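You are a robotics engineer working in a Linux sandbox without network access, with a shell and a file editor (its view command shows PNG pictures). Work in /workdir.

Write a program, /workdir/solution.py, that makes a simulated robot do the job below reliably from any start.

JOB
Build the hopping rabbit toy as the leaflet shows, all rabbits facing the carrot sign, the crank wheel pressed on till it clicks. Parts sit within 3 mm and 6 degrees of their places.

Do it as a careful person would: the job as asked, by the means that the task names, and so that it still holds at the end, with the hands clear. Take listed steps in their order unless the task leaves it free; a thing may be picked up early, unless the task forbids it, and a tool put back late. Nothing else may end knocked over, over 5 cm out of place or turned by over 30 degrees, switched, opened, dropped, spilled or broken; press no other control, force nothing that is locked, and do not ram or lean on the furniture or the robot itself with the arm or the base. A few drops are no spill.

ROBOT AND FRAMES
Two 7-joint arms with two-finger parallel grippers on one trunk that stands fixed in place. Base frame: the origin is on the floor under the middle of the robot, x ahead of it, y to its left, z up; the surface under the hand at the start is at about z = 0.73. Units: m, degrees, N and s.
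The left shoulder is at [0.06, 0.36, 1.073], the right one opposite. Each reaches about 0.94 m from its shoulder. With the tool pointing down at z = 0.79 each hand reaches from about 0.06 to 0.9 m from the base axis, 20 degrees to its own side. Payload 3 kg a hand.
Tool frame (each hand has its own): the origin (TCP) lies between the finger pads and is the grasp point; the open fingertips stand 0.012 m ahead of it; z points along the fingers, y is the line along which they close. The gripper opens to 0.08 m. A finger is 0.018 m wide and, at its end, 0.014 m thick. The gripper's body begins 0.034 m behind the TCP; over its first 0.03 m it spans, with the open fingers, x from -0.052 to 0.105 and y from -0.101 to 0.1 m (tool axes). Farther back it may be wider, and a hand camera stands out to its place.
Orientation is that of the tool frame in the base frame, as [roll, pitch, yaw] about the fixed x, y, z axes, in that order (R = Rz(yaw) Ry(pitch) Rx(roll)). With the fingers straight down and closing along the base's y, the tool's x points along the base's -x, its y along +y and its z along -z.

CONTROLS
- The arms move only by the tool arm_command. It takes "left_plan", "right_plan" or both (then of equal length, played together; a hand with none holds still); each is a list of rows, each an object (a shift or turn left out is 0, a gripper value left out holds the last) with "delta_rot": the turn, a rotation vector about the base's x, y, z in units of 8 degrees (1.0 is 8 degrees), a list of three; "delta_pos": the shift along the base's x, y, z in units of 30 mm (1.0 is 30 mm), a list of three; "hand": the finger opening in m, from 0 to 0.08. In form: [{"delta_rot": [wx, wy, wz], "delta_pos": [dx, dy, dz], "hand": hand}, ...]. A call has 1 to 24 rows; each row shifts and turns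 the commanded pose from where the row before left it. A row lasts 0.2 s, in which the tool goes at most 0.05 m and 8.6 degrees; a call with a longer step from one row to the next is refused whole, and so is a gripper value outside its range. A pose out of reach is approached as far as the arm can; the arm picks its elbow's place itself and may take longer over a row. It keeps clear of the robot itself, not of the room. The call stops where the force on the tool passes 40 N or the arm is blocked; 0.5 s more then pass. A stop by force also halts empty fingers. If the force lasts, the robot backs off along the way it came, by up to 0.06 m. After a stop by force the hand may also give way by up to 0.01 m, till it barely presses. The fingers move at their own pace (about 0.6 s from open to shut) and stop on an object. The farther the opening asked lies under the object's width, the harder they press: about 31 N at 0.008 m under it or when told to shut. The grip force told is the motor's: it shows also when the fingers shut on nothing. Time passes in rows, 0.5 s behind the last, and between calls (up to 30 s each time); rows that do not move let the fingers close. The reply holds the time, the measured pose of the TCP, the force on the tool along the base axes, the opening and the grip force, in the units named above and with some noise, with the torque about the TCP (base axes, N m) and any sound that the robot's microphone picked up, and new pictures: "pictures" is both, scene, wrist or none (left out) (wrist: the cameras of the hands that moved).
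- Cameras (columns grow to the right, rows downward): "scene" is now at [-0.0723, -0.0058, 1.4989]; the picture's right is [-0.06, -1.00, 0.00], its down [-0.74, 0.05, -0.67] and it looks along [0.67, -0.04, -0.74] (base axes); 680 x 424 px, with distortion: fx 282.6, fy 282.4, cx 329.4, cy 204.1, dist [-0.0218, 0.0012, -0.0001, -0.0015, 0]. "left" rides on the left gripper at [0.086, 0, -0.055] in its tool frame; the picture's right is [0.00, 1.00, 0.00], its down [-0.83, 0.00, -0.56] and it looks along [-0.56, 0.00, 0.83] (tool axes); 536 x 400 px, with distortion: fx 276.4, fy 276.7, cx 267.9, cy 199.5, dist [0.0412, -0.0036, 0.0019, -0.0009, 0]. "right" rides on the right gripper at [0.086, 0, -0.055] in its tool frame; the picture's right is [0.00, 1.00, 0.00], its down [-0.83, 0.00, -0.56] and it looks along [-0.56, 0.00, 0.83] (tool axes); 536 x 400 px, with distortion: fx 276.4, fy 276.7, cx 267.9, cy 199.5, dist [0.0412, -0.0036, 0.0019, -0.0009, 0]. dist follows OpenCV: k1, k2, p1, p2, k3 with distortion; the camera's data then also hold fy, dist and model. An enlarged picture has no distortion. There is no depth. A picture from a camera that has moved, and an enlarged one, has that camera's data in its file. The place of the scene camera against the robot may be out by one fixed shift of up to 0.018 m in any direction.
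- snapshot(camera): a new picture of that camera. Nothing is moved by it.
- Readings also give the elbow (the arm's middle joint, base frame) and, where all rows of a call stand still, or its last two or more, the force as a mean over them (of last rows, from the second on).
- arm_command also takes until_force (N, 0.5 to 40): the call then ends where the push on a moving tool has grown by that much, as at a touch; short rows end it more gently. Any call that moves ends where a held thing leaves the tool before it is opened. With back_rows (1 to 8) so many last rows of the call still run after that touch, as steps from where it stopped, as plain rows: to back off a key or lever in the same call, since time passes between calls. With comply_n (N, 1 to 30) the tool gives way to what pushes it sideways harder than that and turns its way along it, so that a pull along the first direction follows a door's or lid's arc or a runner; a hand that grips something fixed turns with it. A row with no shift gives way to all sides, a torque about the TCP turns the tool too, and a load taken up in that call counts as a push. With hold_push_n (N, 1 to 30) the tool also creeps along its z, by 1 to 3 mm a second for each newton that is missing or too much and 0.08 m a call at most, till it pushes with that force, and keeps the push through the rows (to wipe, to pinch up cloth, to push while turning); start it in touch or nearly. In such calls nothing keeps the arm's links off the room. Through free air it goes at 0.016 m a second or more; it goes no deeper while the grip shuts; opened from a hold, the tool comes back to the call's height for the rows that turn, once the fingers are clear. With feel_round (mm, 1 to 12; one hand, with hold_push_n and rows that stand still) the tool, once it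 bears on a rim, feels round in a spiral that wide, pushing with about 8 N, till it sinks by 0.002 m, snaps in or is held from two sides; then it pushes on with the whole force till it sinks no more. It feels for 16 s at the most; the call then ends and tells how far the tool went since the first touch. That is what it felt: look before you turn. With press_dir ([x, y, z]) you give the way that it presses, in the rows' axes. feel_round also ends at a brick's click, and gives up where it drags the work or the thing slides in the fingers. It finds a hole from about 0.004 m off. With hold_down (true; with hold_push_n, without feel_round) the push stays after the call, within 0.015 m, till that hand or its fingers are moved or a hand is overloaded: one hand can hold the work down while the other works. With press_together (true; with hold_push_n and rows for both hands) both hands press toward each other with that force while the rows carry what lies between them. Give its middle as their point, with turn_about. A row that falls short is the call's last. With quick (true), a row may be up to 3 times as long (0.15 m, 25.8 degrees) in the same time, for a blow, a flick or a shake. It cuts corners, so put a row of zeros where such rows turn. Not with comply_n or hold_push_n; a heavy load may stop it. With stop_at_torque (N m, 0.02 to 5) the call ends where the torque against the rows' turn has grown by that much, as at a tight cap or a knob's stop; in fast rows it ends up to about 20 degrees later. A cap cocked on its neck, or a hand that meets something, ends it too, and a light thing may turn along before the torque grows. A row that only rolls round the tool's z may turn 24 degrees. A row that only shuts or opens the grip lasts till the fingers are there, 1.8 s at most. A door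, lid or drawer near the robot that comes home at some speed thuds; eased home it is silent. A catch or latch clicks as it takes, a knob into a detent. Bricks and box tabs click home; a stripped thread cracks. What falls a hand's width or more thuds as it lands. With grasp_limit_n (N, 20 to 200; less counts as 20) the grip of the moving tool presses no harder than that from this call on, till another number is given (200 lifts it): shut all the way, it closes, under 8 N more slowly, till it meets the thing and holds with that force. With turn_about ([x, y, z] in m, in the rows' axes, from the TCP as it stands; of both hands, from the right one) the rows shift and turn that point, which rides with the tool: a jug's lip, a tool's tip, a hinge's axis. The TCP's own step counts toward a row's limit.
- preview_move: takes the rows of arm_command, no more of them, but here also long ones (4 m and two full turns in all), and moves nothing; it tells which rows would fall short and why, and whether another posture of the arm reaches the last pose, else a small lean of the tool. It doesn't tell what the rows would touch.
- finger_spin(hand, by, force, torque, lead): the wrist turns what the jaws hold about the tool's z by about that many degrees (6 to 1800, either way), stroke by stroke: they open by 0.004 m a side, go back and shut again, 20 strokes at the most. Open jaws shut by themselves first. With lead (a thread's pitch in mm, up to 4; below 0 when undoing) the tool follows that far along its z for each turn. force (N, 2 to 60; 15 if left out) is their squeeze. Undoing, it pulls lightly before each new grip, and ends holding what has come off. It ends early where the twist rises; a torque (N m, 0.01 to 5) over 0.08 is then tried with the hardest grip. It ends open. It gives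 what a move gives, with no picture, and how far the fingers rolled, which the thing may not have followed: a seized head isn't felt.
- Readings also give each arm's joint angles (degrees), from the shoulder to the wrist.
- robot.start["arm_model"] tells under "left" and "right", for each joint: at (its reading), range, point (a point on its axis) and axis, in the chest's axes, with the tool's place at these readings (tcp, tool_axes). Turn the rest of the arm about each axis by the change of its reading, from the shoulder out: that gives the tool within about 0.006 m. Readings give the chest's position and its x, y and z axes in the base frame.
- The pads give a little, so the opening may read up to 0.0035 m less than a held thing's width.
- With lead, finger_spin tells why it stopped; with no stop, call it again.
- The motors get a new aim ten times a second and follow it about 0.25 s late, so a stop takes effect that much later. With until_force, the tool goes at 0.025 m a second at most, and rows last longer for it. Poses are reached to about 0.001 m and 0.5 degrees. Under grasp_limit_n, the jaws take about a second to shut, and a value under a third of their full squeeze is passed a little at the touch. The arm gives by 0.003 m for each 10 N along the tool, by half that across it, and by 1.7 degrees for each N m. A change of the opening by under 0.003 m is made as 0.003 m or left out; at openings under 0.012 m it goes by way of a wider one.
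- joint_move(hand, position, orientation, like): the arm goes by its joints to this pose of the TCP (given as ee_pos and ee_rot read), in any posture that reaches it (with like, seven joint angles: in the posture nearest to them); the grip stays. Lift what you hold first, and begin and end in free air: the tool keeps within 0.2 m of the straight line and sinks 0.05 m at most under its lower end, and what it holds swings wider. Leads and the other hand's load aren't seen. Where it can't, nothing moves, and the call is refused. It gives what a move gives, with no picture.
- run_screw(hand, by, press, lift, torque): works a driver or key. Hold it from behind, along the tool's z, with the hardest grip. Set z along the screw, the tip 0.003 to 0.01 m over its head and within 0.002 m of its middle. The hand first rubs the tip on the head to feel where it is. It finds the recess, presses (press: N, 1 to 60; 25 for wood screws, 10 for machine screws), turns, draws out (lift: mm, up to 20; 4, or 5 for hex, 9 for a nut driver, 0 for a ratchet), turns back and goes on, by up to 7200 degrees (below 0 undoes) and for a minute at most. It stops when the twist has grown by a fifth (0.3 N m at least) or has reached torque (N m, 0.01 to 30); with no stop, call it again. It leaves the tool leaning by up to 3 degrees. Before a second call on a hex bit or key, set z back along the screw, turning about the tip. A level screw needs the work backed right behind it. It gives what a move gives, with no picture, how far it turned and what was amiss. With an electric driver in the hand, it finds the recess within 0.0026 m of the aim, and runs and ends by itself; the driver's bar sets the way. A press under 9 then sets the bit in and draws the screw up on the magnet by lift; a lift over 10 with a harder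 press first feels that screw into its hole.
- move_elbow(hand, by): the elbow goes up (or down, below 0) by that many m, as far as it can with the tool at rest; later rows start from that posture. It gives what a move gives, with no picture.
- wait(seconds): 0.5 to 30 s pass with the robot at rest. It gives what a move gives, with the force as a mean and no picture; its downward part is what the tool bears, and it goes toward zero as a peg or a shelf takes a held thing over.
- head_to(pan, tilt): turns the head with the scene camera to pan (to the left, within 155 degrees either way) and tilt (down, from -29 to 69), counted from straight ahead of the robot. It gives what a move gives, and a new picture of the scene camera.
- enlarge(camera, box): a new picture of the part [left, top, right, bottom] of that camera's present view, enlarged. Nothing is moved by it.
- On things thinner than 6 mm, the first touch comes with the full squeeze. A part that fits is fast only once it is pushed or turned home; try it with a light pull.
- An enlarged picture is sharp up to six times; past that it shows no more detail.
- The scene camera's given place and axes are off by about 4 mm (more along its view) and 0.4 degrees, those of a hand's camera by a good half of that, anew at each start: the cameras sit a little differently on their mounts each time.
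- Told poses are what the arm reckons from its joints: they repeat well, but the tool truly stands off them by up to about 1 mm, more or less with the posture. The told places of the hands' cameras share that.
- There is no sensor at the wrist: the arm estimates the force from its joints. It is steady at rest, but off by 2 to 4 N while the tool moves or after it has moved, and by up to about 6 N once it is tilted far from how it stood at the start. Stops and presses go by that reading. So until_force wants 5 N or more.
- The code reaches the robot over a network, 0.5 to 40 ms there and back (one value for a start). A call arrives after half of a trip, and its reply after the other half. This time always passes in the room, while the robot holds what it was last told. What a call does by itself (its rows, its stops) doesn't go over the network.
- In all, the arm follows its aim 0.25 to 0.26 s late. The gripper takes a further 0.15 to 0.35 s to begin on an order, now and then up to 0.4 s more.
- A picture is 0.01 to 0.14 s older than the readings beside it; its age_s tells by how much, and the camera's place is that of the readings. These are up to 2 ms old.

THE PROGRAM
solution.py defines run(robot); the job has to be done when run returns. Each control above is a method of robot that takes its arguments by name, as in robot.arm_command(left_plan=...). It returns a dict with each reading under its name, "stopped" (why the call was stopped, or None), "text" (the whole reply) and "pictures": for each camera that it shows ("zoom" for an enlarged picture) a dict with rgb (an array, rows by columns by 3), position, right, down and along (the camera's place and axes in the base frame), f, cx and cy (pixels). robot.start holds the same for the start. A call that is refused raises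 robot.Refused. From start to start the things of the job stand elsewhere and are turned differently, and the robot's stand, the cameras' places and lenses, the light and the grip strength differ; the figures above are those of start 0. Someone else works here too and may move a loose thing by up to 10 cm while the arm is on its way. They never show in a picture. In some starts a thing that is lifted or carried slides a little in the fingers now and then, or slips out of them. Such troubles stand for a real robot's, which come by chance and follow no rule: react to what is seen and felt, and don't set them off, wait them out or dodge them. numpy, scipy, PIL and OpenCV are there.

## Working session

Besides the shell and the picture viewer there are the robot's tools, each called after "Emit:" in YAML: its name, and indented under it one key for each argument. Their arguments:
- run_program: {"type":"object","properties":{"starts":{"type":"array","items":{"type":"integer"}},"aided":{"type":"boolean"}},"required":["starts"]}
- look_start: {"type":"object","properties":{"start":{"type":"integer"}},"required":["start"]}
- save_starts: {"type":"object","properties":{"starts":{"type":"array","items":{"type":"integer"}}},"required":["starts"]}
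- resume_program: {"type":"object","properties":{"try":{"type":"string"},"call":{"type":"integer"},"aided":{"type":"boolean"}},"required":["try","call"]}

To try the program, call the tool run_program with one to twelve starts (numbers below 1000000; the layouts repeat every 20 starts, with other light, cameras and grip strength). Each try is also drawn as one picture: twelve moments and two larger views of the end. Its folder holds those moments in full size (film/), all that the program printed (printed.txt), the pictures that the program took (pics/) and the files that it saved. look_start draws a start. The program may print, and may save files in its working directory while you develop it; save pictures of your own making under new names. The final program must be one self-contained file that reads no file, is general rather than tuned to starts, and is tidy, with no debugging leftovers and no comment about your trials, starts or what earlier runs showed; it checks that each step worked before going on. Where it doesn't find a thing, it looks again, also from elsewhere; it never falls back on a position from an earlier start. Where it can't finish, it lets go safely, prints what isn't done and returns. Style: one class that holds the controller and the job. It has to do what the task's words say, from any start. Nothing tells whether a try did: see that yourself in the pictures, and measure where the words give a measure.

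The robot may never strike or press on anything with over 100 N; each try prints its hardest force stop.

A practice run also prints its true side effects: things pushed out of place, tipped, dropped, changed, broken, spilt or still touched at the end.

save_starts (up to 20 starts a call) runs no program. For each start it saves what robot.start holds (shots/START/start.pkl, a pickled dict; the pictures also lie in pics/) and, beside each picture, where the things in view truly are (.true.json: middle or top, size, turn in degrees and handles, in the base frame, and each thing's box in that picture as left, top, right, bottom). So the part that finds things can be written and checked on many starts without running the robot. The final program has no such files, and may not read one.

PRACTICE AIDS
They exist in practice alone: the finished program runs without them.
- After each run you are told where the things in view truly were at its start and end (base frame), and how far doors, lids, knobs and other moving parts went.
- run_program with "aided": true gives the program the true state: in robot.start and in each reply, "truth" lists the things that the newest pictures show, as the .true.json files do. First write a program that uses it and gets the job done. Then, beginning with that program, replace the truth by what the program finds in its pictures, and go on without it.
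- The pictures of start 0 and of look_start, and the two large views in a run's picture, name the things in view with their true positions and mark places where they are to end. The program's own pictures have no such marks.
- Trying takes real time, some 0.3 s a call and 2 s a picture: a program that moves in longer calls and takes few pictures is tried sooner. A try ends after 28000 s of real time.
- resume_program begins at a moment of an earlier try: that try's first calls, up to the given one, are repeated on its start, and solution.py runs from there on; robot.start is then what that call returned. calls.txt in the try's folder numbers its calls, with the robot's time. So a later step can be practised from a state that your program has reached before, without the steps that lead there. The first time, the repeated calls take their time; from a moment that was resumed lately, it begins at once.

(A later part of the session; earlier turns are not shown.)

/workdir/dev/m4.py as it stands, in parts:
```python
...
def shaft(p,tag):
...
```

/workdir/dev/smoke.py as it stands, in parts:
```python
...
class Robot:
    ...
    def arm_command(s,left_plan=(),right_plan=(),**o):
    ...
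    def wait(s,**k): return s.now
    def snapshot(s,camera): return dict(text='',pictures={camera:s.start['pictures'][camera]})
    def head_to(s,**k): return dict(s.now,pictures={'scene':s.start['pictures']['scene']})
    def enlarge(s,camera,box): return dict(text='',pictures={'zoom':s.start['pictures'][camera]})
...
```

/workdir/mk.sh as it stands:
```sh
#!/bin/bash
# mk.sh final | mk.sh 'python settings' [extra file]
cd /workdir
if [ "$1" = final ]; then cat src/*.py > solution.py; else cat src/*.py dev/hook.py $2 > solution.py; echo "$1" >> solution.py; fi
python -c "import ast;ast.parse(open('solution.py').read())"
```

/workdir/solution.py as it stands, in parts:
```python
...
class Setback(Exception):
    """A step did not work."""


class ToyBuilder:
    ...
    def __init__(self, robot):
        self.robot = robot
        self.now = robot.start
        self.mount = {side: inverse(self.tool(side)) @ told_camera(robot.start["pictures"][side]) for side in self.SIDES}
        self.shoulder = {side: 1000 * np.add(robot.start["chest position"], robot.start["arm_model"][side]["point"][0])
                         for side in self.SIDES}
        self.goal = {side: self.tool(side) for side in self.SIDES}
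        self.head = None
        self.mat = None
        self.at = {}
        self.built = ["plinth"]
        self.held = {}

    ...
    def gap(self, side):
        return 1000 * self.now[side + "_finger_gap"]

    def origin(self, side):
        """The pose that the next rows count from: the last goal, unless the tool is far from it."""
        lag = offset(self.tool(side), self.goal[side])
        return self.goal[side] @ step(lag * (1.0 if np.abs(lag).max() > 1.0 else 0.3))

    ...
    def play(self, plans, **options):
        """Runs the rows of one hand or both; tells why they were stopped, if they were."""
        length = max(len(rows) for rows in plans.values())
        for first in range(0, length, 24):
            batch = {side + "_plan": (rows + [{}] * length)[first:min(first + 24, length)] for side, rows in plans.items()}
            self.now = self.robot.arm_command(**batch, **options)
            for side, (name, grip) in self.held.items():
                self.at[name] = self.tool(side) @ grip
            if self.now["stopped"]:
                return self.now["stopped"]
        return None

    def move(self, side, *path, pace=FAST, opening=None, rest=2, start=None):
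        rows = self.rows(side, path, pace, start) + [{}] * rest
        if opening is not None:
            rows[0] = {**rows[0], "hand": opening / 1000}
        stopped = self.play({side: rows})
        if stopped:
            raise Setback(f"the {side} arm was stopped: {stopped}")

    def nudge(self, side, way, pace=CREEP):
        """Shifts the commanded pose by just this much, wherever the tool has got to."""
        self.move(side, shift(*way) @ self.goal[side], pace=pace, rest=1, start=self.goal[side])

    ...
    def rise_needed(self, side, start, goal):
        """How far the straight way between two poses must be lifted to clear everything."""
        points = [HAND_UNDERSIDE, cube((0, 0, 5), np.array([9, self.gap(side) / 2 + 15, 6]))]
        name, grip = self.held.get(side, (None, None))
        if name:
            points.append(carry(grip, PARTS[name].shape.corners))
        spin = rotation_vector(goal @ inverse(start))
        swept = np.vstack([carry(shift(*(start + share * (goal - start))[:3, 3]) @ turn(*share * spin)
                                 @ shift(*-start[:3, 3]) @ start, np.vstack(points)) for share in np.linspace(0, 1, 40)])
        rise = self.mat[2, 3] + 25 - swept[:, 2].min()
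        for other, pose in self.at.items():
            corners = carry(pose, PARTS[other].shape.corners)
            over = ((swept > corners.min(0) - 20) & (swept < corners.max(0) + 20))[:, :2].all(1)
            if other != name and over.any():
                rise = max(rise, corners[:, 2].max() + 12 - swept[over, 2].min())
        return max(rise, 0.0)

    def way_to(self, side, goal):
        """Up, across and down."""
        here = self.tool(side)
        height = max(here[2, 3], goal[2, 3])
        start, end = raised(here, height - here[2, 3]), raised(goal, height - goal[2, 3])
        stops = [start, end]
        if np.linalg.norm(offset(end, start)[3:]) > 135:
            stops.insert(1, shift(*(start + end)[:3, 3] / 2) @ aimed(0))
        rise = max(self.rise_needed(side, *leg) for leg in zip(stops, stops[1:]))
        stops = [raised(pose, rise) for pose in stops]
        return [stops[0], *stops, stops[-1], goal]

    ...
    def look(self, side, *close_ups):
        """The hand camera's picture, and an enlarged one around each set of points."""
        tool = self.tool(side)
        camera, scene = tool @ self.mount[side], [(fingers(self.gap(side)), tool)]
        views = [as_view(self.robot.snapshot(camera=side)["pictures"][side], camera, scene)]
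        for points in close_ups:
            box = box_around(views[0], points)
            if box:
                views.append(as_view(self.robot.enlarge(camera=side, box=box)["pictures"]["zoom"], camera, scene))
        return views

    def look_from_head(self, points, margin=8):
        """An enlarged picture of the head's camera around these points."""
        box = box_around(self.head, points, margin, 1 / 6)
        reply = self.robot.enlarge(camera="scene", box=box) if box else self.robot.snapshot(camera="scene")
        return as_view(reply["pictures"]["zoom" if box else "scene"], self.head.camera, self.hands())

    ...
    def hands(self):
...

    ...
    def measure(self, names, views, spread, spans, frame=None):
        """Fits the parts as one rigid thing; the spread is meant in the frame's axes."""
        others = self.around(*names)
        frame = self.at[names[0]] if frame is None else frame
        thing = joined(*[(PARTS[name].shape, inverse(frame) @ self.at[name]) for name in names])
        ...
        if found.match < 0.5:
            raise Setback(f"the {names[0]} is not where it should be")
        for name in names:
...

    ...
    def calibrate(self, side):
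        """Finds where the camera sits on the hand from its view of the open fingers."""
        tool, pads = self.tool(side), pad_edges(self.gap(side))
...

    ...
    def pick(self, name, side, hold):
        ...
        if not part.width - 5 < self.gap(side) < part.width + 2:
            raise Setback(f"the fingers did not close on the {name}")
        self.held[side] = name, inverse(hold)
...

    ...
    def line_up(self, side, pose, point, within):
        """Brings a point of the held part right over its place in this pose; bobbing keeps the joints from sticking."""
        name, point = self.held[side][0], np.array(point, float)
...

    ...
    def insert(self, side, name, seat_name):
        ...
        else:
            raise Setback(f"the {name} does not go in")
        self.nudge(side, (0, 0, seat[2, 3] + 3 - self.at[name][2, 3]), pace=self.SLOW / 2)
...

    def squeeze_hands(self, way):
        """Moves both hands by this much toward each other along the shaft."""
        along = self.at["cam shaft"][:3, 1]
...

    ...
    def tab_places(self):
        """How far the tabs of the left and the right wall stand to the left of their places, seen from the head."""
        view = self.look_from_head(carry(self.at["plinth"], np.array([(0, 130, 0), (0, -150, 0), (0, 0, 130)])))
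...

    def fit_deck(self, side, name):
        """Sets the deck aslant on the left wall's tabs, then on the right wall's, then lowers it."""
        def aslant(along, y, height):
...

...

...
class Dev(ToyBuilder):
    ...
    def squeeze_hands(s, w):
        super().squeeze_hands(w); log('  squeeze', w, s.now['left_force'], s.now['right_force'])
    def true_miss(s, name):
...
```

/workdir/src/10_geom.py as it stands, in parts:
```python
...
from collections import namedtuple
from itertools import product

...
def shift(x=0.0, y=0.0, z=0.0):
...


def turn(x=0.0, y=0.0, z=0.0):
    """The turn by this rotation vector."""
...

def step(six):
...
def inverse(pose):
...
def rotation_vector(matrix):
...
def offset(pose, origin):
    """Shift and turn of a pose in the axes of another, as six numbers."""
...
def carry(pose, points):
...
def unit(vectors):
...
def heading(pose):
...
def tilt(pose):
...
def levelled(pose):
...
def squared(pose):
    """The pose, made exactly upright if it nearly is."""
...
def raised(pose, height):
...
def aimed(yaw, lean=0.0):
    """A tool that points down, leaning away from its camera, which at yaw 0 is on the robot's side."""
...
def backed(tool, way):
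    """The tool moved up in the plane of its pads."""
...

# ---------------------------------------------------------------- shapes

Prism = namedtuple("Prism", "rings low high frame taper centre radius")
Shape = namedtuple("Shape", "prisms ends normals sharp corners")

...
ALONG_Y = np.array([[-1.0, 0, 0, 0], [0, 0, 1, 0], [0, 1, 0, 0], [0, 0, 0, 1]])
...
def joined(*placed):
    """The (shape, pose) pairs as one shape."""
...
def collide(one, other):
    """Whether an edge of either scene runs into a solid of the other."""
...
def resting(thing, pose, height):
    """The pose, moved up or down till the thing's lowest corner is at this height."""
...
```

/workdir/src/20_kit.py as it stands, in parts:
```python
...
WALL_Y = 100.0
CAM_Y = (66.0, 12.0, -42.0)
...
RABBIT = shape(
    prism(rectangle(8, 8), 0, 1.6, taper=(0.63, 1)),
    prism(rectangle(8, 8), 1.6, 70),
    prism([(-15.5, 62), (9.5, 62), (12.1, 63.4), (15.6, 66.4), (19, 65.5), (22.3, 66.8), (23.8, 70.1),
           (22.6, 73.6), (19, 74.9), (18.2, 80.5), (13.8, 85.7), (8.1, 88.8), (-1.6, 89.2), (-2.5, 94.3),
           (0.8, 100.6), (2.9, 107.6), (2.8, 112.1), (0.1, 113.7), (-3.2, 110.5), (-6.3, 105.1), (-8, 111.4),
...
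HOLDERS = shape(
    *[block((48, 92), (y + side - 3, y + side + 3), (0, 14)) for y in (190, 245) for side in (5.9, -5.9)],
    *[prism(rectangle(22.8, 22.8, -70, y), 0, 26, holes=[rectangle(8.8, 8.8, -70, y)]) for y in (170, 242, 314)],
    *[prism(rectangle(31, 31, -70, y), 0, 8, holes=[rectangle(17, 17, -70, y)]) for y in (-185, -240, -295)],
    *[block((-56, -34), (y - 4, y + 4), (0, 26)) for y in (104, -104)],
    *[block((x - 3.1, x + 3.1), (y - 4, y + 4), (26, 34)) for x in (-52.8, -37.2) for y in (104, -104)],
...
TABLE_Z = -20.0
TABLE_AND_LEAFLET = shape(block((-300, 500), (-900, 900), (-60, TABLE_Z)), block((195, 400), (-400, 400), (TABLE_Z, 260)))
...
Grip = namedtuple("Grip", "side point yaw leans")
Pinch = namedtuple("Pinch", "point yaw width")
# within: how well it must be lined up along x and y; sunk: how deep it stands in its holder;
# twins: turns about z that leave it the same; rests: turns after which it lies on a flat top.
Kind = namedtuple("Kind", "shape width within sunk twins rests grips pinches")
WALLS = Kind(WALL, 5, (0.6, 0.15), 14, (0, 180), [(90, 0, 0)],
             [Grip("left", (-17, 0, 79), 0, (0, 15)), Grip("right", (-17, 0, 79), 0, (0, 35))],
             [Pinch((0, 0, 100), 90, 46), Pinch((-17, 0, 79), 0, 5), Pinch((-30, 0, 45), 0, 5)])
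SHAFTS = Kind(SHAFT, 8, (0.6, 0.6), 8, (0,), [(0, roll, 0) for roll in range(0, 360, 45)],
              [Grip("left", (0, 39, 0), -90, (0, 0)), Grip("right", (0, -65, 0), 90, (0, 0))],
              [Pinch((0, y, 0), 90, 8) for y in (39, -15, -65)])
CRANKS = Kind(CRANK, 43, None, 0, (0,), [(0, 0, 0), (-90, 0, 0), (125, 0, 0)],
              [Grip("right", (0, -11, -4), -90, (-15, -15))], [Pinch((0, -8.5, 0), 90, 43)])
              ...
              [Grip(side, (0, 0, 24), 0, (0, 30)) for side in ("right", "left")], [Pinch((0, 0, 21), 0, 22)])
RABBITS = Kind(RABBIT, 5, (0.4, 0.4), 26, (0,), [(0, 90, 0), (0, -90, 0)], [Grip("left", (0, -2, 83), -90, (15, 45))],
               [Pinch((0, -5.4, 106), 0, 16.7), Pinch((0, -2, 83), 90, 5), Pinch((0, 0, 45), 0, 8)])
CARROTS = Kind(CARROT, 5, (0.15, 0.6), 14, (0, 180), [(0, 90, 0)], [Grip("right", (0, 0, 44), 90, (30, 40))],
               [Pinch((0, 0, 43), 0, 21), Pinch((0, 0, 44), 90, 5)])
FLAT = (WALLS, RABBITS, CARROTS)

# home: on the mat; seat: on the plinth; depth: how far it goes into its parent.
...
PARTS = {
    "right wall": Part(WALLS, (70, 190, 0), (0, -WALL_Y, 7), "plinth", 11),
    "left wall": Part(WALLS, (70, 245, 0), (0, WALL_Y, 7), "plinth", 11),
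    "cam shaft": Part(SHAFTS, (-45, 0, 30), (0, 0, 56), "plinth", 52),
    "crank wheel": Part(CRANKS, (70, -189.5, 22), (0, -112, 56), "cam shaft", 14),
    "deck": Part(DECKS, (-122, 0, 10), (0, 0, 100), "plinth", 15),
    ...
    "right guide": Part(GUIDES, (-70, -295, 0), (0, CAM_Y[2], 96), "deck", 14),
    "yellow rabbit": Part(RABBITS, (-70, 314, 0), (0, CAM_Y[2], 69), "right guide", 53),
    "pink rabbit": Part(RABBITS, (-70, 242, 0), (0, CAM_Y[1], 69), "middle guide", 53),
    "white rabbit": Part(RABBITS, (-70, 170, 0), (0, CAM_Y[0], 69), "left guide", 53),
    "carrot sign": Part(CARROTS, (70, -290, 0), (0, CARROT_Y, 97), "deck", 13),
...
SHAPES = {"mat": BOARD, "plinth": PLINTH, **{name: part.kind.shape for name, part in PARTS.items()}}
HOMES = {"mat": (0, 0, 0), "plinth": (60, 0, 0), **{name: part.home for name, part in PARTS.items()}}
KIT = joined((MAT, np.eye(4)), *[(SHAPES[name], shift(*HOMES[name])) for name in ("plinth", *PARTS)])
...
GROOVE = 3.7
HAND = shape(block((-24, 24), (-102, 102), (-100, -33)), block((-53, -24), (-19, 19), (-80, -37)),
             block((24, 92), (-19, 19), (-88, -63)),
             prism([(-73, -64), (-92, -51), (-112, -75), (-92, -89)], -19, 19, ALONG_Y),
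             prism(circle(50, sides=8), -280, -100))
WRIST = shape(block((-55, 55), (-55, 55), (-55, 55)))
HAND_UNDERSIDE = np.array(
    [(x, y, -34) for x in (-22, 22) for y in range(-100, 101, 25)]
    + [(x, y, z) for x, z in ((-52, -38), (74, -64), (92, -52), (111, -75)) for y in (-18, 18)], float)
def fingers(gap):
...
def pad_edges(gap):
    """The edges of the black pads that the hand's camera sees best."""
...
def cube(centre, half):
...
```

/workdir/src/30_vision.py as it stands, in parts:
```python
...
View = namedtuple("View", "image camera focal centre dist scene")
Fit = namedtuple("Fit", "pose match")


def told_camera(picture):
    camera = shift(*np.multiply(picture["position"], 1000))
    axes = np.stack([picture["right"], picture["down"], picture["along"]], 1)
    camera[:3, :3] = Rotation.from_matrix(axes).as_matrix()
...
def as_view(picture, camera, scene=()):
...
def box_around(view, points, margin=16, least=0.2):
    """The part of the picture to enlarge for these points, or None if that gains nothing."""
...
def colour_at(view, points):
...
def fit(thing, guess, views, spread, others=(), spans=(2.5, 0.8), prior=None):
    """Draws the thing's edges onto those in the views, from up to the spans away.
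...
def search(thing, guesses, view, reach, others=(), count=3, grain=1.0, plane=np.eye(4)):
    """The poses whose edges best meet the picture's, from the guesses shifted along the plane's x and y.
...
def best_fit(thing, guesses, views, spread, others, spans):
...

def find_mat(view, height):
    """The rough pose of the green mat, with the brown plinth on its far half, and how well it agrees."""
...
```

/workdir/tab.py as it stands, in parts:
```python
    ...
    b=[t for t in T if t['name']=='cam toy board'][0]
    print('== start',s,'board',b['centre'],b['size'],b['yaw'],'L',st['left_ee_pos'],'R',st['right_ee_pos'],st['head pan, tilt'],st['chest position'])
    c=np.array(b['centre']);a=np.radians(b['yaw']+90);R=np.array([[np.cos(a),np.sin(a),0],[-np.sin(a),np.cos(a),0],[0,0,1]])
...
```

```bash
cd /workdir && cat dev/x42.py dev/x43.py dev/sc.py; ls runs/032_start17 runs/031_start30 | head -60 | tr '\n' ' '; dev/lg 028_start17 130 | grep -v '^ move' | sed -n 40,110p
```

```text
def MAIN(d):
    print(d.robot.start['arm_model']['left']['range'] if 'arm_model' in d.robot.start else None)
    def pv(side, *poses):
        rows=[]; here=d.tool(side)
        for p in poses:
            rows.append({"delta_pos": list((p-here)[:3,3]/30), "delta_rot": list(rotation_vector(p@inverse(here))/8)}); here=p
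        r=d.robot.r.preview_move(**{side+'_plan':rows}); return r
    r=pv('left', shift(600,200,800)@aimed(0)); print({k:v for k,v in r.items() if k!='pictures'})
    r=pv('left', shift(600,200,800)@aimed(0), shift(1000,0,800)@aimed(0), shift(600,200,800)@aimed(0)); print({k:v for k,v in r.items() if k!='pictures'})
    for side,sg in (('left',1),('right',-1)):
        for lean in (-45,0,45):
            out=[]
            for yaw in range(-180,181,30):
                r=pv(side, shift(550,sg*150,900)@aimed(yaw/2), shift(550,sg*150,900)@aimed(yaw,lean), shift(550,sg*150,770)@aimed(yaw,lean)); out.append((yaw,r['text']))
            for y,t in out: log(side,lean,y,t.replace('\n',' | ')[:260])
    d.park('left')
    d.travel('left', d.mat@shift(40,190,90)@aimed(0),opening=80); d.look('left',carry(d.mat,cube((70,190,5),30)))
    d.travel('left', d.mat@shift(70,100,120)@aimed(-90)); d.look('left',carry(d.mat,cube((70,190,5),30)))
def MAIN(d):
    d.now=d.robot.wait(seconds=0.5)
    for side,pts in (('left',[(-70,242,10),(70,215,5)]),('right',[(-70,-240,5),(70,-200,5),(-45,-104,25)])):
        d.park(d.SIDES[side=='left'])
        for p in pts:
            for yaw in (0,-90 if side=='left' else 90):
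                d.travel(side, d.mat@shift(*p)@shift(z=150 if abs(p[1])<150 else 125)@turn(z=yaw)@shift(x=10)@aimed(0),opening=80); d.now=d.robot.wait(seconds=0.5)
                d.look(side,carry(d.mat,cube(p,np.array([25,40,10]))))
exec(open('dev/vis.py').read())
import re,collections
def score(thing,pose,views,others):
    S=[]
    for v in views:
        pts,n=edge_points(thing,pose,v,others)
        if len(pts):
            f=sample(edge_field(v.image),project(v,carry(pose,pts))[0][None])[0]
            S.append(f[:,0]*(n[:,0]**2-n[:,1]**2)+f[:,1]*2*n[:,0]*n[:,1])
    S=np.concatenate(S) if S else np.zeros(1); return S.mean(),(S>0.5).mean()
rng=np.random.default_rng(0); R=collections.defaultdict(lambda:([],[]))
for r in (17,18,20,21,23,24,26,29):
    L=[l for l in open('runs/028_start%d/log.txt'%r) if re.match(r'\s+v\d+ c',l)]
    seen=set()
    for l in L:
        m=re.match(r'\s+v(\d+) c(\d+) (.*?) \+(\d+) (HELD)?',l); name=m[3]; kind=name.split()[-1]+(' held' if m[5] else ' +' if int(m[4]) else '')
        if (name,kind) in seen: continue
        seen.add((name,kind))
        d=loadv('runs/028_start%d/v%s'%(r,m[1]))
        if d['side']=='head': continue
        names=[name] if not int(m[4]) else [n for n in d['built'] if name=='plinth' or n.endswith(('deck','guide'))]
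        others=[(HOLDERS,d['mat'])]+[(PARTS[n].shape,p) for n,p in d['at'].items() if n not in names]
        fr=d['tool'] if m[5] else d['at'][name]; th=joined(*[(PARTS[n].shape,inverse(fr)@d['at'][n]) for n in names])
        sp=(2,.3,2,.7,2,.7) if m[5] else (4,4,2,.3,.3,1.5)
        F=fit(th,fr,d['v'],sp,others,(2.5,1,.4)); R[kind][0].append((F.match,*score(th,F.pose,d['v'],others)))
        for i in range(2):
            a=rng.uniform(0,6.28); q=rng.uniform(5,12)
            g=F.pose@(step([q*np.cos(a),0,q*np.sin(a),0,rng.uniform(-8,8),0]) if m[5] else step([q*np.cos(a),q*np.sin(a),0,0,0,rng.uniform(-3,3)]))
            G=fit(th,g,d['v'],sp,others,(2.5,1,.4))
            if np.abs(carry(G.pose,th.corners)-carry(F.pose,th.corners)).max()>3: R[kind][1].append((G.match,*score(th,G.pose,d['v'],others)))
for k,(t,f) in R.items():
    t,f=np.array(t),np.array(f); print('%-13s true min/med'%k,t.min(0),np.median(t,0),' false med/max',np.median(f,0),f.max(0))
runs/031_start30: calls.txt film film.png log.txt pics printed.txt solution.py v011.pkl v012.pkl  runs/032_start17: calls.txt film film.png log.txt pics printed.txt solution.py v073.pkl v074.pkl v075.pkl v076.pkl v077.pkl v078.pkl v079.pkl v080.pkl v081.pkl v082.pkl == crank wheel call 87 t 85
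 grip crank wheel right lean 15 0
 v023 c91 crank wheel +0 moved [-0. -0. 0. -0.02 0.01 -0.] match (0.86, 579) true [0.1 0.3 0.1]
 v024 c94 crank wheel +0 moved [0. 0.37 -0.02 0.07 0.02 0.] match (0.96, 680) true [0.1 0.7 0.1]
 v025 c100 plinth +3 moved [0.24 0.05 -0.15 -0.01 -0.07 -0.16] match (0.86, 563) true [0.2 1.1 -0.5]
 v026 c103 crank wheel +0 HELD moved [-0.04 0.06 -0.31 -0.36 0.1 0.01] match (0.94, 676) true [0.3 0.5 0.9]
 v027 c106 right wall +0 moved [0.02 -0.71 0.65 -0.16 -0.02 0.09] match (0.95, 677) true [-0.5 0.7 0.4]
 v027 c106 cam shaft +0 moved [-0.41 -0.55 0. -0. -0. 0.19] match (0.91, 245) true [0.4 0.3 0.6]
 squeeze 2.0 [0.7, 5.8, -0.3] [-0.6, -4.3, 0.5]
 squeeze 2.0 [0.8, 8.5, -0.4] [-0.4, -7.3, 0.8]
 squeeze 2.0 [0.7, 11.6, -0.5] [0.1, -10.9, 0.6]
 squeeze 2.0 [0.6, 15.5, -0.5] [0.1, -14.0, 0.5]
 !! call 117 arm_command None snap []
 squeeze 2.0 [0.5, 19.3, 0.2] [0.6, -17.6, 0.5]
 squeeze -13.0 [1.0, 0.3, 0.0] [0.2, 2.5, 0.0]
 v028 c122 crank wheel +0 moved [-1.14 0.74 -0.02 -0.45 0.06 0.18] match (0.9, 581) true [-0.1 0.8 0.1]
== seated crank wheel [-1.12 0.85 -0.08 -0.48 -0.01 0.09]
== deck call 122 t 140
 grip deck left lean 0 0
 v029 c125 deck +0 moved [0. 0.01 0. 0. -0. 0.] match (1.0, 232) true [-0. 1.2 0.2]
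 v030 c127 deck +0 moved [0.17 -0.16 -0.18 0.05 -0.01 0.08] match (0.95, 213) true [0.1 1.1 0.]
 v031 c131 deck +0 HELD moved [0.07 -0.29 0.03 0.04 0.03 0.13] match (0.98, 200) true [-0.3 1.1 0.5]
 head [-0.94 -0.08 0.82 -0.04 0.04 0.18]
 v032 c132 plinth +0 moved [0.68 0.51 0. 0. -0. -0.04] match (0.99, 178) true [0.9 1.6 -0.5]
 v032 c132 left wall +0 moved [-0.01 0.14 0.01 0. 0. 0.] match (0.88, 88) true [1.3 0.8 -0.8]
 v032 c132 right wall +0 moved [-0.03 0.02 -0.04 0.23 -0.02 0.] match (0.93, 98) true [0.3 0.5 -0.3]
 tabs [0.14 -0.41]
 v033 c135 deck +0 HELD moved [-0. -0. 0.01 -0.01 0.01 -0.] match (0.99, 201) true [0.1 1.2 0.1]
 PECK deck True
 head [-0.52 -1.16 -0.48 -0.07 0.03 -0.04]
 v034 c136 plinth +0 moved [-0.25 0.11 -0. 0. -0.01 0.04] match (0.99, 184) true [0.6 1.7 -0.5]
 v034 c136 left wall +0 moved [0.01 0.12 0.02 0.02 0.01 -0.] match (0.82, 71) true [1. 0.9 -0.7]
 v034 c136 right wall +0 moved [-0.02 0.05 -0.02 0.17 -0.01 0.] match (0.9, 78) true [0.2 0.7 -0.3]
 tabs [0.08 -0.28]
 v035 c146 deck +0 HELD moved [0. -0.01 -0. -0.01 -0.01 -0.01] match (0.96, 200) true [0.1 1.1 -0.6]
 PECK deck True
 v036 c150 deck +0 moved [-0.21 -0.07 -0.25 0.03 0.23 -0.02] match (1.0, 215) true [0.3 0.5 -0.]
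== seated deck [-0.24 -0.38 0.51 0.19 0.03 0.22]
== left guide call 150 t 175
 grip left guide left lean 0 0
 v037 c153 left guide +0 moved [-0. -0.02 -0. -0.04 0.01 -0.03] match (0.97, 259) true [-0.9 0.3 0.5]
 v038 c156 left guide +0 moved [0.04 0.28 -0.19 -0. -0.06 0.] match (0.94, 284) true [-0.9 0.6 0.3]
 v039 c161 left guide +0 HELD moved [-0.46 0.06 0.17 -0.09 0.19 -0.1] match (0.81, 202) true [-0.9 0.6 0.1]
 v039 c161 deck +0 moved [-0.69 -0.68 0.03 -0.14 -0.14 -0.04] match (0.97, 484) true [-0.4 -0.1 0.]
 v040 c164 left guide +0 HELD moved [0.19 -0.01 -0.1 -0.03 -0.13 -0.04] match (0.93, 195) true [-0.6 -0.2 0.1]
 v040 c164 deck +0 moved [0.21 -0.09 0.37 -0.07 -0.13 -0.05] match (0.96, 452) true [-0.2 -0.2 0.4]
 v041 c167 left guide +0 HELD moved [-0.37 -0. 0.08 -0.01 0.27 -0.02] match (1.0, 56) true [-1. 0.5 -0.1]
 PECK left guide True
 v042 c173 left guide +0 moved [0.18 0.2 0.03 0.11 -0.16 -0.16] match (0.95, 258) true [-1. 0.1 0.3]
== seated left guide [0.08 0.31 0.08 0.13 0.2 0.08]
== middle guide call 173 t 200
 grip middle guide right lean 0 0
 v043 c177 middle guide +0 moved [0.06 0.01 -0.03 0.03 -0.08 0.] match (0.99, 255) true [-0.9 0.3 1.2]
 v044 c180 middle guide +0 moved [0.02 0.06 -0.77 0.01 -0.08 0.06] match (0.95, 275) true [-0.9 0.3 0.4]
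 v045 c185 middle guide +0 HELD moved [-0.12 -0.01 0.13 0.01 -0.13 -0.01] match (0.83, 195) true [-0.7 0. 0.8]
 v045 c185 deck +1 moved [0.76 -0.1 -0.2 0.24 -0.24 0.08] match (0.95, 667) true [-0.5 -0.4 0.2]
 v046 c188 middle guide +0 HELD moved [0.06 -0.05 -0.01 -0.07 -0.08 -0.05] match (0.86, 186) true [-0.6 -0.1 0.2]
 v046 c188 deck +1 moved [-0.09 -0.2 -0.38 0.05 -0.01 0.05] match (0.97, 660) true [-0.6 -0.6 -0.2]
 v047 c191 middle guide +0 HELD moved [-0.39 0.01 0.16 -0.03 0.25 0.02] match (0.94, 54) true [-0.9 -0. 1.]
 PECK middle guide True
 v048 c197 middle guide +0 moved [0.34 0.09 -0.06 0.01 -0.05 0.03] match (0.98, 252) true [-0.7 0.3 0.5]
== seated middle guide [-0.1 -0.17 0.69 -0.11 0.14 -0.05]
== right guide call 197 t 228
 grip right guide right lean 0 0
 v049 c200 right guide +0 moved [0.06 0. -0.03 0.01 -0.09 0.] match (1.0, 253) true [-0.6 0.3 0.8]
 v050 c203 right guide +0 moved [-0.26 0.01 -0.24 0.02 0.03 0.] match (1.0, 276) true [-0.9 0.3 0.6]
 v051 c208 right guide +0 HELD moved [-1.06 -0.1 0.44 -0.12 0.11 0.19] match (0.82, 197) true [-1.3 -0.3 0.4]
 v051 c208 deck +2 moved [0.2 -0.02 -0.14 0.08 -0.13 -0.02] match (0.95, 672) true [-0.4 -0.6 -0.3]
 v052 c211 right guide +0 HELD moved [0.1 -0.02 -0.04 -0.07 -0.15 0.02] match (0.81, 188) true [-1.1 0.4 0.4]
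 v052 c211 deck +2 moved [0.13 -0.14 0.24 -0.16 -0. -0.04] match (0.93, 654) true [-0.3 -0.7 -0.1]
 v053 c214 right guide +0 HELD moved [-0.22 0.02 0.08 0.01 0.23 0.] match (0.95, 56) true [-1.1 -0.4 1.3]
```

View /workdir/runs/028_start17/film/11_370s.png

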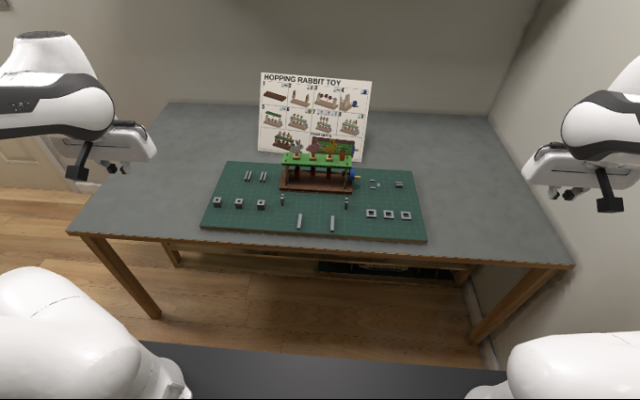

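```bash
cd /workdir && python - <<'EOF'
import re
p='src/20_kit.py'; s=open(p).read()
s=s.replace('''# within: how well it must be lined up along x and y; sunk: how deep it stands in its holder;
# twins: turns about z that leave it the same; rests: turns after which it lies on a flat top.
Kind = namedtuple("Kind", "shape width within sunk twins rests grips pinches")''','''# within: how well it must be lined up along x and y; sunk: how deep it stands in its holder;
# twins: turns about z that leave it the same; rests: turns after which it lies on a flat top.
Kind = namedtuple("Kind", "shape form width within sunk twins rests grips pinches")''')
for a,f in (('WALL','flat'),('SHAFT','round'),('CRANK','round'),('DECK','solid'),('GUIDE','solid'),('RABBIT','flat'),('CARROT','flat')):
    s=s.replace('Kind(%s, '%a,'Kind(%s, "%s", '%(a,f))
s=s.replace('FLAT = (WALLS, RABBITS, CARROTS)\n','')
s=s.replace('''[(0, 90, 0), (0, -90, 0)], [Grip("left", (0, -2, 83), -90, (15, 45))],''','''[(0, 90, 0), (0, -90, 0)],
               [Grip("left", (0, -2, 83), -90, (15, 45))],''')
s=s.replace('''[(0, 90, 0)], [Grip("right", (0, 0, 44), 90, (30, 40))],
               [Pinch''','''[(0, 90, 0)],
               [Grip("right", (0, 0, 44), 90, (30, 40))], [Pinch''')
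open(p,'w').write(s)

p='src/30_vision.py'; s=open(p).read()
s=s.replace('''Fit = namedtuple("Fit", "pose match")
''','''Fit = namedtuple("Fit", "pose match")
# How far a thing may be off: the spread of its shifts and turns, the spans from which its edges are
# drawn in, and the shift in its plane and the turn about its z over which it is sought if it is not there.
Leeway = namedtuple("Leeway", "spread spans reach angle", defaults=(0, 0))
FOUND, SURE = 0.6, 0.85
''')
s=s.replace('''def find_mat(view, height):''','''def find(thing, guess, views, others, leeway):
    """Fits the thing; where it is not plainly at the guess, seeks it in the first view."""
    spread, spans, reach, angle = leeway
    found = fit(thing, guess, views, spread, others, spans)
    if reach and found.match < SURE:
        grain = max(reach / 50, 1.0)
        steps = int(np.radians(angle) * np.abs(thing.corners[:, :2]).max() / (3 * grain)) + 1
        guesses = [guess @ turn(z=yaw) for yaw in np.linspace(-angle, angle, 2 * steps + 1)]
        sought = best_fit(thing, search(thing, guesses, views[0], reach, others, grain=grain, plane=guess),
                          views, spread, others, spans)
        if sought.match > found.match + 0.05:
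            return sought
    return found


def find_mat(view, height):''')
open(p,'w').write(s)
EOF
cat > src/40_job.py <<'EOF'

# ---------------------------------------------------------------- controller and job

# The tool's pose is meant on the part, a place's pose on its parent.
Hold = namedtuple("Hold", "name side tool width")
Place = namedtuple("Place", "parent pose depth")


class Setback(Exception):
    """A step did not work."""


class ToyBuilder:
    OTHER = {"left": "right", "right": "left"}
    OUTWARD = {"left": 1, "right": -1}
    FAST, SLOW, CREEP = 45.0, 10.0, 2.0
    TOUCH = 12.0
    CLEARANCE = 40.0
    MAT_HEIGHT = 750.0
    ATTEMPTS = 12
    SEARCH = (0, 0, 0.3, -0.3, 0.6, -0.6, 0, 0.9, -0.9, 0.3, -0.3, 1.2, -1.2)

    NEARBY = Leeway((4, 4, 2, 0.3, 0.3, 1.5), (3, 1.2, 0.6), 15, 4)
    MOVED = Leeway((4, 4, 2, 0.3, 0.3, 1.5), (6, 3, 1.2), 120, 30)
    IN_FINGERS = Leeway((2, 2, 0.3, 0.7, 0.7, 2), (2.5, 1, 0.4), 35, 40)
    CAMERA_ERROR = Leeway((3, 3, 3, 0.3, 0.2, 0.3), (5, 2.5, 1))

    def __init__(self, robot):
        self.robot = robot
        self.now = robot.start
        self.mount = {side: inverse(self.tool(side)) @ told_camera(robot.start["pictures"][side]) for side in self.OTHER}
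        self.shoulder = {side: 1000 * np.add(robot.start["chest position"], robot.start["arm_model"][side]["point"][0])
                         for side in self.OTHER}
        self.goal = {side: self.tool(side) for side in self.OTHER}
        self.exits = {}
        self.head = None
        self.watch = None
        self.hold = None
        self.clicked = False
        self.shapes, self.homes = dict(SHAPES), dict(HOMES)
        self.at = {}
        self.built = ["plinth"]

    # ------------------------------------------------------------ readings and moves

    def tool(self, side):
        pose = shift(*np.multiply(self.now[side + "_ee_pos"], 1000))
        pose[:3, :3] = Rotation.from_euler("xyz", self.now[side + "_ee_rot"], degrees=True).as_matrix()
        return pose

    def gap(self, side):
        return 1000 * self.now[side + "_finger_gap"]

    def holds(self, side):
        return self.hold is not None and self.hold.side == side

    def origin(self, side):
        """The pose that the next rows count from: the last goal, unless the tool is far from it."""
        lag = offset(self.tool(side), self.goal[side])
        return self.goal[side] @ step(lag * (1.0 if np.abs(lag).max() > 1.0 else 0.3))

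    def rows(self, side, path, pace, start=None):
        here = self.origin(side) if start is None else start
        self.goal[side] = path[-1]
        return [row for leg in zip([here, *path], path) for row in rows_between(*leg, pace, 8)]

    def play(self, plans, **options):
        """Runs the rows of one hand or both; tells why they were stopped, if they were."""
        length = max(len(rows) for rows in plans.values())
        for first in range(0, length, 24):
            batch = {side + "_plan": (rows + [{}] * length)[first:min(first + 24, length)] for side, rows in plans.items()}
            self.now = self.robot.arm_command(**batch, **options)
            stopped = self.now["stopped"]
            self.clicked |= any(word in str(self.now.get("heard")) for word in ("snap", "click"))
            if stopped:
                self.now = self.robot.wait(seconds=0.5)
                self.goal = {side: self.tool(side) for side in self.OTHER}
            self.follow_hold()
            if stopped:
                return stopped
        return None

    def follow_hold(self):
        if self.hold:
            name, side, tool, width = self.hold
            self.at[name] = self.tool(side) @ inverse(tool)
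            if self.gap(side) < 0.4 * width:
                self.hold = None
                self.goal = {side: self.tool(side) for side in self.OTHER}
                raise Setback(f"the {name} slipped out of the fingers")

    def move(self, side, *path, pace=FAST, opening=None, rest=2, start=None, **options):
        rows = self.rows(side, path, pace, start) + [{}] * rest
        if opening is not None:
            rows[0] = {**rows[0], "hand": opening / 1000}
        stopped = self.play({side: rows}, **options)
        if stopped:
            raise Setback(f"the {side} arm was stopped: {stopped}")

    def nudge(self, side, way):
        """Shifts the commanded pose by just this much, wherever the tool has got to."""
        self.move(side, shift(*way) @ self.goal[side], pace=self.CREEP, rest=1, start=self.goal[side])

    def feel_down(self, side, way, pace=SLOW / 2):
        """Lowers the commanded pose by this much or till the hand touches; tells whether it did."""
        rows = self.rows(side, [raised(self.goal[side], -way)], pace, self.goal[side])
        return self.play({side: rows + [{}]}, until_force=self.TOUCH) is not None

    def set_opening(self, side, opening):
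        for _ in range(3):
            if not self.play({side: [{"hand": opening / 1000}, {}]}):
                return
        raise Setback(f"the {side} fingers are held up")

    def leave(self, side, rest=0):
        """Takes the hand slowly out of the tight place that it is in, if any."""
        if side in self.exits:
            self.move(side, shift(*self.exits.pop(side)) @ self.tool(side), pace=self.SLOW * 0.7, rest=rest)

    def rise_needed(self, side, start, goal):
        """How far the straight way between two poses must be lifted to clear everything."""
        points, carried = [HAND_UNDERSIDE, cube((0, 0, 5), np.array([9, self.gap(side) / 2 + 15, 6]))], None
        if self.holds(side):
            carried = self.hold.name
            part = carry(inverse(self.hold.tool), self.shapes[carried].corners)
            points += [part + (12 - self.CLEARANCE) * pose[2, :3] for pose in (start, goal)]
        spin = rotation_vector(goal @ inverse(start))
        swept = np.vstack([carry(shift(*(start + share * (goal - start))[:3, 3]) @ turn(*share * spin)
                                 @ shift(*-start[:3, 3]) @ start, np.vstack(points)) for share in np.linspace(0, 1, 40)])
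        rise = self.MAT_HEIGHT + 25 - swept[:, 2].min()
        for name in set(self.at) - {carried}:
            corners = self.corners(name)
            over = ((swept > corners.min(0) - 20) & (swept < corners.max(0) + 20))[:, :2].all(1)
            if over.any():
                rise = max(rise, corners[:, 2].max() + 12 - swept[over, 2].min())
        return max(rise, 0.0)

    def way(self, side, here, goal):
        """Up, across and down."""
        height = max(here[2, 3], goal[2, 3])
        start, end = raised(here, height - here[2, 3]), raised(goal, height - goal[2, 3])
        stops = [start, end]
        if abs(heading(start @ aimed(0)) - heading(end @ aimed(0))) > 135:
            stops.insert(1, shift(*(start + end)[:3, 3] / 2) @ aimed(0))
        rise = max(self.rise_needed(side, *leg) for leg in zip(stops, stops[1:]))
        stops = [raised(pose, rise) for pose in stops]
        return [stops[0], *stops, stops[-1], goal]

    def travel(self, side, goal, **options):
        self.leave(side)
        self.move(side, *self.way(side, self.tool(side), goal), **options)
        if np.abs(offset(self.tool(side), goal)).max() > 6:
            raise Setback(f"the {side} arm falls short")

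    def spare_spot(self, side):
        """A free spot of the table beside the mat."""
        return self.at["mat"] @ shift(-40, self.OUTWARD[side] * 490, TABLE_Z)

    def park(self, side):
        """Takes the hand out of the way; with a part in it, it stays over the table."""
        self.watch = None
        goal = (self.spare_spot(side) @ shift(z=200) if self.holds(side)
                else shift(420, self.OUTWARD[side] * 480, 1050)) @ aimed(0)
        if np.linalg.norm(offset(self.tool(side), goal)) > 10:
            self.travel(side, goal, rest=0)

    def make_room(self, side):
        self.leave(side)
        self.park(self.OTHER[side])

    # ------------------------------------------------------------ where things are

    def corners(self, *names):
        return np.vstack([carry(self.at[name], self.shapes[name].corners) for name in names])

    def around(self, *names):
        """Everything but these things."""
        return [(self.shapes[name], pose) for name, pose in self.at.items() if name not in names]

    def obstacles(self, *names):
        return [(TABLE_AND_LEAFLET, self.at["mat"]), *self.around(*names)]

    def wrist(self, side, tool):
        """Where the arm's wrist is with the tool at this pose."""
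        flange = tool[:3, 3] - 207 * tool[:3, 2]
        arm = self.shoulder[side] - flange
        return flange + 88 * unit(arm - tool[:3, 2] * (arm @ tool[:3, 2]))

    def hand(self, side, tool=None, gap=None):
        tool, gap = self.tool(side) if tool is None else tool, gap or self.gap(side)
        return [(HAND, tool), (fingers(gap), tool), (WRIST, shift(*self.wrist(side, tool)))]

    def seat(self, name):
        part = PARTS[name]
        pose = shift(*np.subtract(part.seat, PARTS[part.parent].seat if part.parent in PARTS else 0))
        lift = 0.0
        if part.kind is RABBITS:
            x, y, z = carry(inverse(self.at["plinth"]), self.corners("cam shaft")).T
            lift = z[(abs(x) < 3) & (abs(y - part.seat[1]) < 10)].max() - part.seat[2]
        return Place(part.parent, raised(pose, lift), part.depth - lift)

    def pose_of(self, place):
        return self.at[place.parent] @ place.pose

    def landmarks(self, place):
        """The things that a place is measured by."""
        if place.parent == "mat":
            return ["mat"]
        return [name for name in self.built if name.endswith(("deck", "guide"))] or self.built

    def sits_at(self, name, place, along=2.5):
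        kind = PARTS[name].kind
        limits = 2.5, along, 9 if kind is RABBITS else 2.5, 5, 180 if kind.form == "round" else 5, 5
        return any((np.abs(offset(self.at[name] @ turn(z=twin), self.pose_of(place))) < limits).all() for twin in kind.twins)

    def unroll_shaft(self):
        """Takes the shaft's roll into its shape, since it may lie in the walls any way round."""
        pose = self.at["cam shaft"]
        roll = turn(y=np.degrees(np.arctan2(-pose[2, 0], pose[2, 2])))
        self.shapes["cam shaft"] = joined((self.shapes["cam shaft"], roll))
        self.at["cam shaft"] = pose @ inverse(roll)

    # ------------------------------------------------------------ looking

    def look(self, side, *close_ups):
        """The hand camera's picture, and an enlarged one around each set of points."""
        tool = self.tool(side)
        camera, scene = tool @ self.mount[side], [(fingers(self.gap(side)), tool), *self.hand(self.OTHER[side])]
        views = [as_view(self.robot.snapshot(camera=side)["pictures"][side], camera, scene)]
        for points in close_ups:
            box = box_around(views[0], points)
            if box:
                views.append(as_view(self.robot.enlarge(camera=side, box=box)["pictures"]["zoom"], camera, scene))
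        return views

    def look_from_head(self, points):
        """An enlarged picture of the head's camera around these points."""
        box = box_around(self.head, points, 8, 1 / 6)
        reply = self.robot.enlarge(camera="scene", box=box) if box else self.robot.snapshot(camera="scene")
        return as_view(reply["pictures"]["zoom" if box else "scene"], self.head.camera, self.hand("left") + self.hand("right"))

    def facing(self, side, target, yaw, lean, distance=330):
        """The tool's pose from which the hand's camera looks at the target."""
        camera = aimed(yaw, lean) @ self.mount[side]
        return shift(*(target - camera[:3, 3] - distance * camera[:3, 2])) @ aimed(yaw, lean)

    def misplacement(self, names, views, leeway, frame=None, least=FOUND):
        """The move that takes these things, as one, to where the views show them; the leeway is the frame's."""
        frame = self.at[names[0]] if frame is None else frame
        thing = joined(*[(self.shapes[name], inverse(frame) @ self.at[name]) for name in names])
        found = find(thing, frame, views, self.around(*names), leeway)
        if found.match < least:
            raise Setback(f"the {names[0]} is not where it should be")
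        return found.pose @ inverse(frame)

    def measure(self, names, views, leeway, along=(), **options):
        """Measures these things as one; some others may go along with them."""
        change = self.misplacement(names, views, leeway, **options)
        for name in {*names, *along}:
            self.at[name] = change @ self.at[name]

    def measure_place(self, place, views):
        along = () if place.parent == "mat" else self.built
        self.measure(self.landmarks(place), views, self.NEARBY, along, least=0.45)

    def set_right(self, view, names, leeway=CAMERA_ERROR, **options):
        """The view with its camera moved so that it sees these things where they are known to be."""
        return view._replace(camera=inverse(self.misplacement(names, [view], leeway, **options)) @ view.camera)

    def post_watch(self, place):
        """Brings the free hand to where it sees the held part's face, which the holding hand sees edge on."""
        holder = self.hold.side
        side, across = self.OTHER[holder], heading(self.tool(holder) @ aimed(0)) + 90
        target = raised(self.pose_of(place), place.depth + 55)[:3, 3]
        posts = [self.facing(side, target, across + back + aside, 25) for back in (0, 180) for aside in (-30, 30)]
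        crowd = self.obstacles() + [body for height in (0, -50) for body in self.hand(holder, raised(self.tool(holder), height))]
        for post in sorted(posts, key=lambda pose: np.linalg.norm(pose[:3, 3] - self.shoulder[side])):
            if self.strain(side, post, 0) < np.inf and not collide(self.hand(side, post @ shift(-20, 0, 20), 80), crowd):
                self.travel(side, post, opening=80)
                self.watch = side, place
                return

    def watch_views(self, name):
        """The watching hand's close-up of the part and its place, if that hand is at its post."""
        if self.watch is None:
            return []
        side, place = self.watch
        mouth = raised(self.pose_of(place), place.depth)[:3, 3]
        view = self.look(side, np.vstack([self.corners(name), cube(mouth, np.array([45, 45, 10]))]))[-1]
        return [self.set_right(view, self.landmarks(place), frame=shift(*mouth))]

    def measure_held(self, views):
        name, side, before, _ = self.hold
        self.measure([name], self.watch_views(name) + views, self.IN_FINGERS, frame=self.tool(side) @ ALONG_Y)
        self.hold = self.hold._replace(tool=inverse(self.at[name]) @ self.tool(side))
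        if np.abs(offset(self.hold.tool, before)).max() > 8:
            raise Setback(f"the {name} has slid in the fingers")

    def aim(self, place):
        """Measures the place and the held part in the same pictures."""
        views = self.look(self.hold.side, cube(raised(self.pose_of(place), place.depth + 10)[:3, 3], 30))
        self.measure_place(place, views)
        self.measure_held(views)

    def check(self, name, place, views, along=2.5):
        """Measures a part that should sit at this place."""
        kind = PARTS[name].kind
        spread = 1.5, 2, 4 if kind is RABBITS else 1.5, 1.5, 10 if kind.form == "round" else 1.5, 1.5
        self.measure([name], views, Leeway(spread, (4, 2, 0.8)))
        if not self.sits_at(name, place, along):
            raise Setback(f"the {name} does not sit right")
        if kind is SHAFTS:
            self.unroll_shaft()
        elif kind is not CRANKS:
            self.at[name] = self.pose_of(place)

    # ------------------------------------------------------------ finding the kit

    def calibrate(self, side):
        """Finds where the camera sits on the hand from its view of the open fingers."""
        tool, pads = self.tool(side), pad_edges(self.gap(side))
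        halves = [carry(tool, pads.corners[pads.corners[:, 1] * sign > 0]) for sign in (1, -1)]
        views = [view._replace(scene=()) for view in self.look(side, *halves)]
        guesses = search(pads, [raised(tool, height) for height in (-4, -2, 0, 2, 4)], views[0], 8, grain=0.3)
        black = np.array([(9, sign * (self.gap(side) / 2 + 7.5), z) for sign in (1, -1) for z in (-2, 2, 6)])
        fits = [fit(pads, guess, views, (3, 3, 3, 0.25, 0.25, 0.25), spans=(1.5, 0.6, 0.25), prior=tool)
                for guess in guesses]
        found = max(fits, key=lambda each: each.match - colour_at(views[0], carry(each.pose, black)).mean() / 200)
        if found.match > FOUND:
            self.mount[side] = inverse(found.pose) @ views[0].camera

    def survey(self, picture):
        """Finds the mat with the kit on it, first in the head's picture, then from both hands."""
        self.head = as_view(picture, told_camera(picture), self.hand("left") + self.hand("right"))
        rough, agreement = find_mat(self.head, self.MAT_HEIGHT)
        if agreement < 0.25:
            raise Setback("the mat is not in sight")
        seen = mat = levelled(fit(KIT, rough, [self.head], (20, 20, 1, 0.3, 0.3, 3), spans=(25, 12, 6)).pose)
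        self.play({side: [{"hand": 0.08}] + self.rows(side, [mat @ shift(-60, sign * 200, 230) @ aimed(0)], self.FAST) + [{}] * 3
                   for side, sign in self.OUTWARD.items()})
        for side in self.OTHER:
            self.calibrate(side)
            views = self.look(side)
            guesses = search(KIT, [mat @ turn(z=yaw) for yaw in (-2, 0, 2)], views[0], 60, count=2, grain=0.8)
            found = best_fit(KIT, guesses, views, (5, 5, 5, 0.3, 0.3, 2), [(HOLDERS, mat)], (8, 4, 2, 1))
            if found.match < 0.5:
                raise Setback("the kit is not on the mat")
            mat = levelled(found.pose)
        self.at = {name: mat @ shift(*home) for name, home in self.homes.items()}
        self.head = self.head._replace(camera=mat @ inverse(seen) @ self.head.camera)
        self.head = self.set_right(self.head, list(self.at), Leeway((25, 25, 25, 0.4, 0.4, 1), (16, 10, 6, 6)), least=0)
        self.tell_rabbits()

    def tell_rabbits(self):
        """Names the rabbits in the holders by their colours and sees which way each one faces."""
        tints = {"yellow rabbit": (0, 1, -1), "pink rabbit": (1, -1, 0), "white rabbit": (0, 0, 0)}
        view = self.look("left", self.corners(*tints))[-1]
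        seen = []
        for name in tints:
            poses = [self.at[name], self.at[name] @ turn(z=180)]
            matches = [fit(RABBIT, pose, [view], (2, 2, 1, 1, 1, 2), self.around(name), (3, 1.2)).match for pose in poses]
            colour = np.median(colour_at(view, carry(self.at[name], cube((-2.5, 0, 78), np.array([0, 6, 5])))), 0)
            seen.append((colour / colour.sum(), poses[int(matches[1] > matches[0] + 0.15)], self.homes[name]))
        for name, tint in tints.items():
            _, self.at[name], self.homes[name] = seen.pop(int(np.argmax([entry[0] @ tint for entry in seen])))

    def find_kit(self):
        pan, tilt_down = self.robot.start["head pan, tilt"]
        picture = self.robot.start["pictures"]["scene"]
        for aside in (0, 25, -25, 50, -50, 0):
            try:
                return self.survey(picture)
            except Setback as trouble:
                print(f"{trouble}; looking again")
            for side in self.OTHER:
                self.park(side)
            picture = self.robot.head_to(pan=pan + aside, tilt=tilt_down)["pictures"]["scene"]
        raise Setback("the kit was not found")

    def look_over(self, side, target, yaw=0, lean=0, distance=330):
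        self.make_room(side)
        self.travel(side, self.facing(side, target, yaw, lean, distance), opening=80)

    def resurvey(self, name):
        """Measures the mat and the toy anew with a free hand, since both lie loose."""
        side = self.OTHER[self.hold.side] if self.hold else "left" if self.at[name][1, 3] > self.at["mat"][1, 3] else "right"
        self.look_over(side, self.at["plinth"][:3, 3], -20 * self.OUTWARD[side], 0, 380)
        views = self.look(side, self.corners(*self.built))
        self.measure(["mat", *[other for other in PARTS if other not in (name, *self.built)]], views[:1], self.MOVED, least=0.45)
        self.measure(self.built, views, self.MOVED)

    def locate(self, name):
        raise Setback(f"the {name} was not found")

    # ------------------------------------------------------------ choosing how to take a part

    def strain(self, side, tool, rise):
        """How awkward a pose of the tool and the rise from it are for the arm."""
        lean, yaw = tilt(tool @ aimed(0)), abs(heading(tool @ aimed(0)))
        if lean > 61 or yaw > 135:
            return np.inf
        spare = 719 - max(np.linalg.norm(self.wrist(side, raised(tool, height)) - self.shoulder[side]) for height in (0, rise))
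        return np.inf if spare < 2 else lean + yaw / 10 + 20 * max(12 - spare, 0)

    def opening(self, hold):
        return min(hold.width + 18, 80)

    def has_room(self, hold, pose):
        """Whether the hand can come to the part at this pose, close on it and leave it."""
        tool, part = pose @ hold.tool, [(self.shapes[hold.name], pose)]
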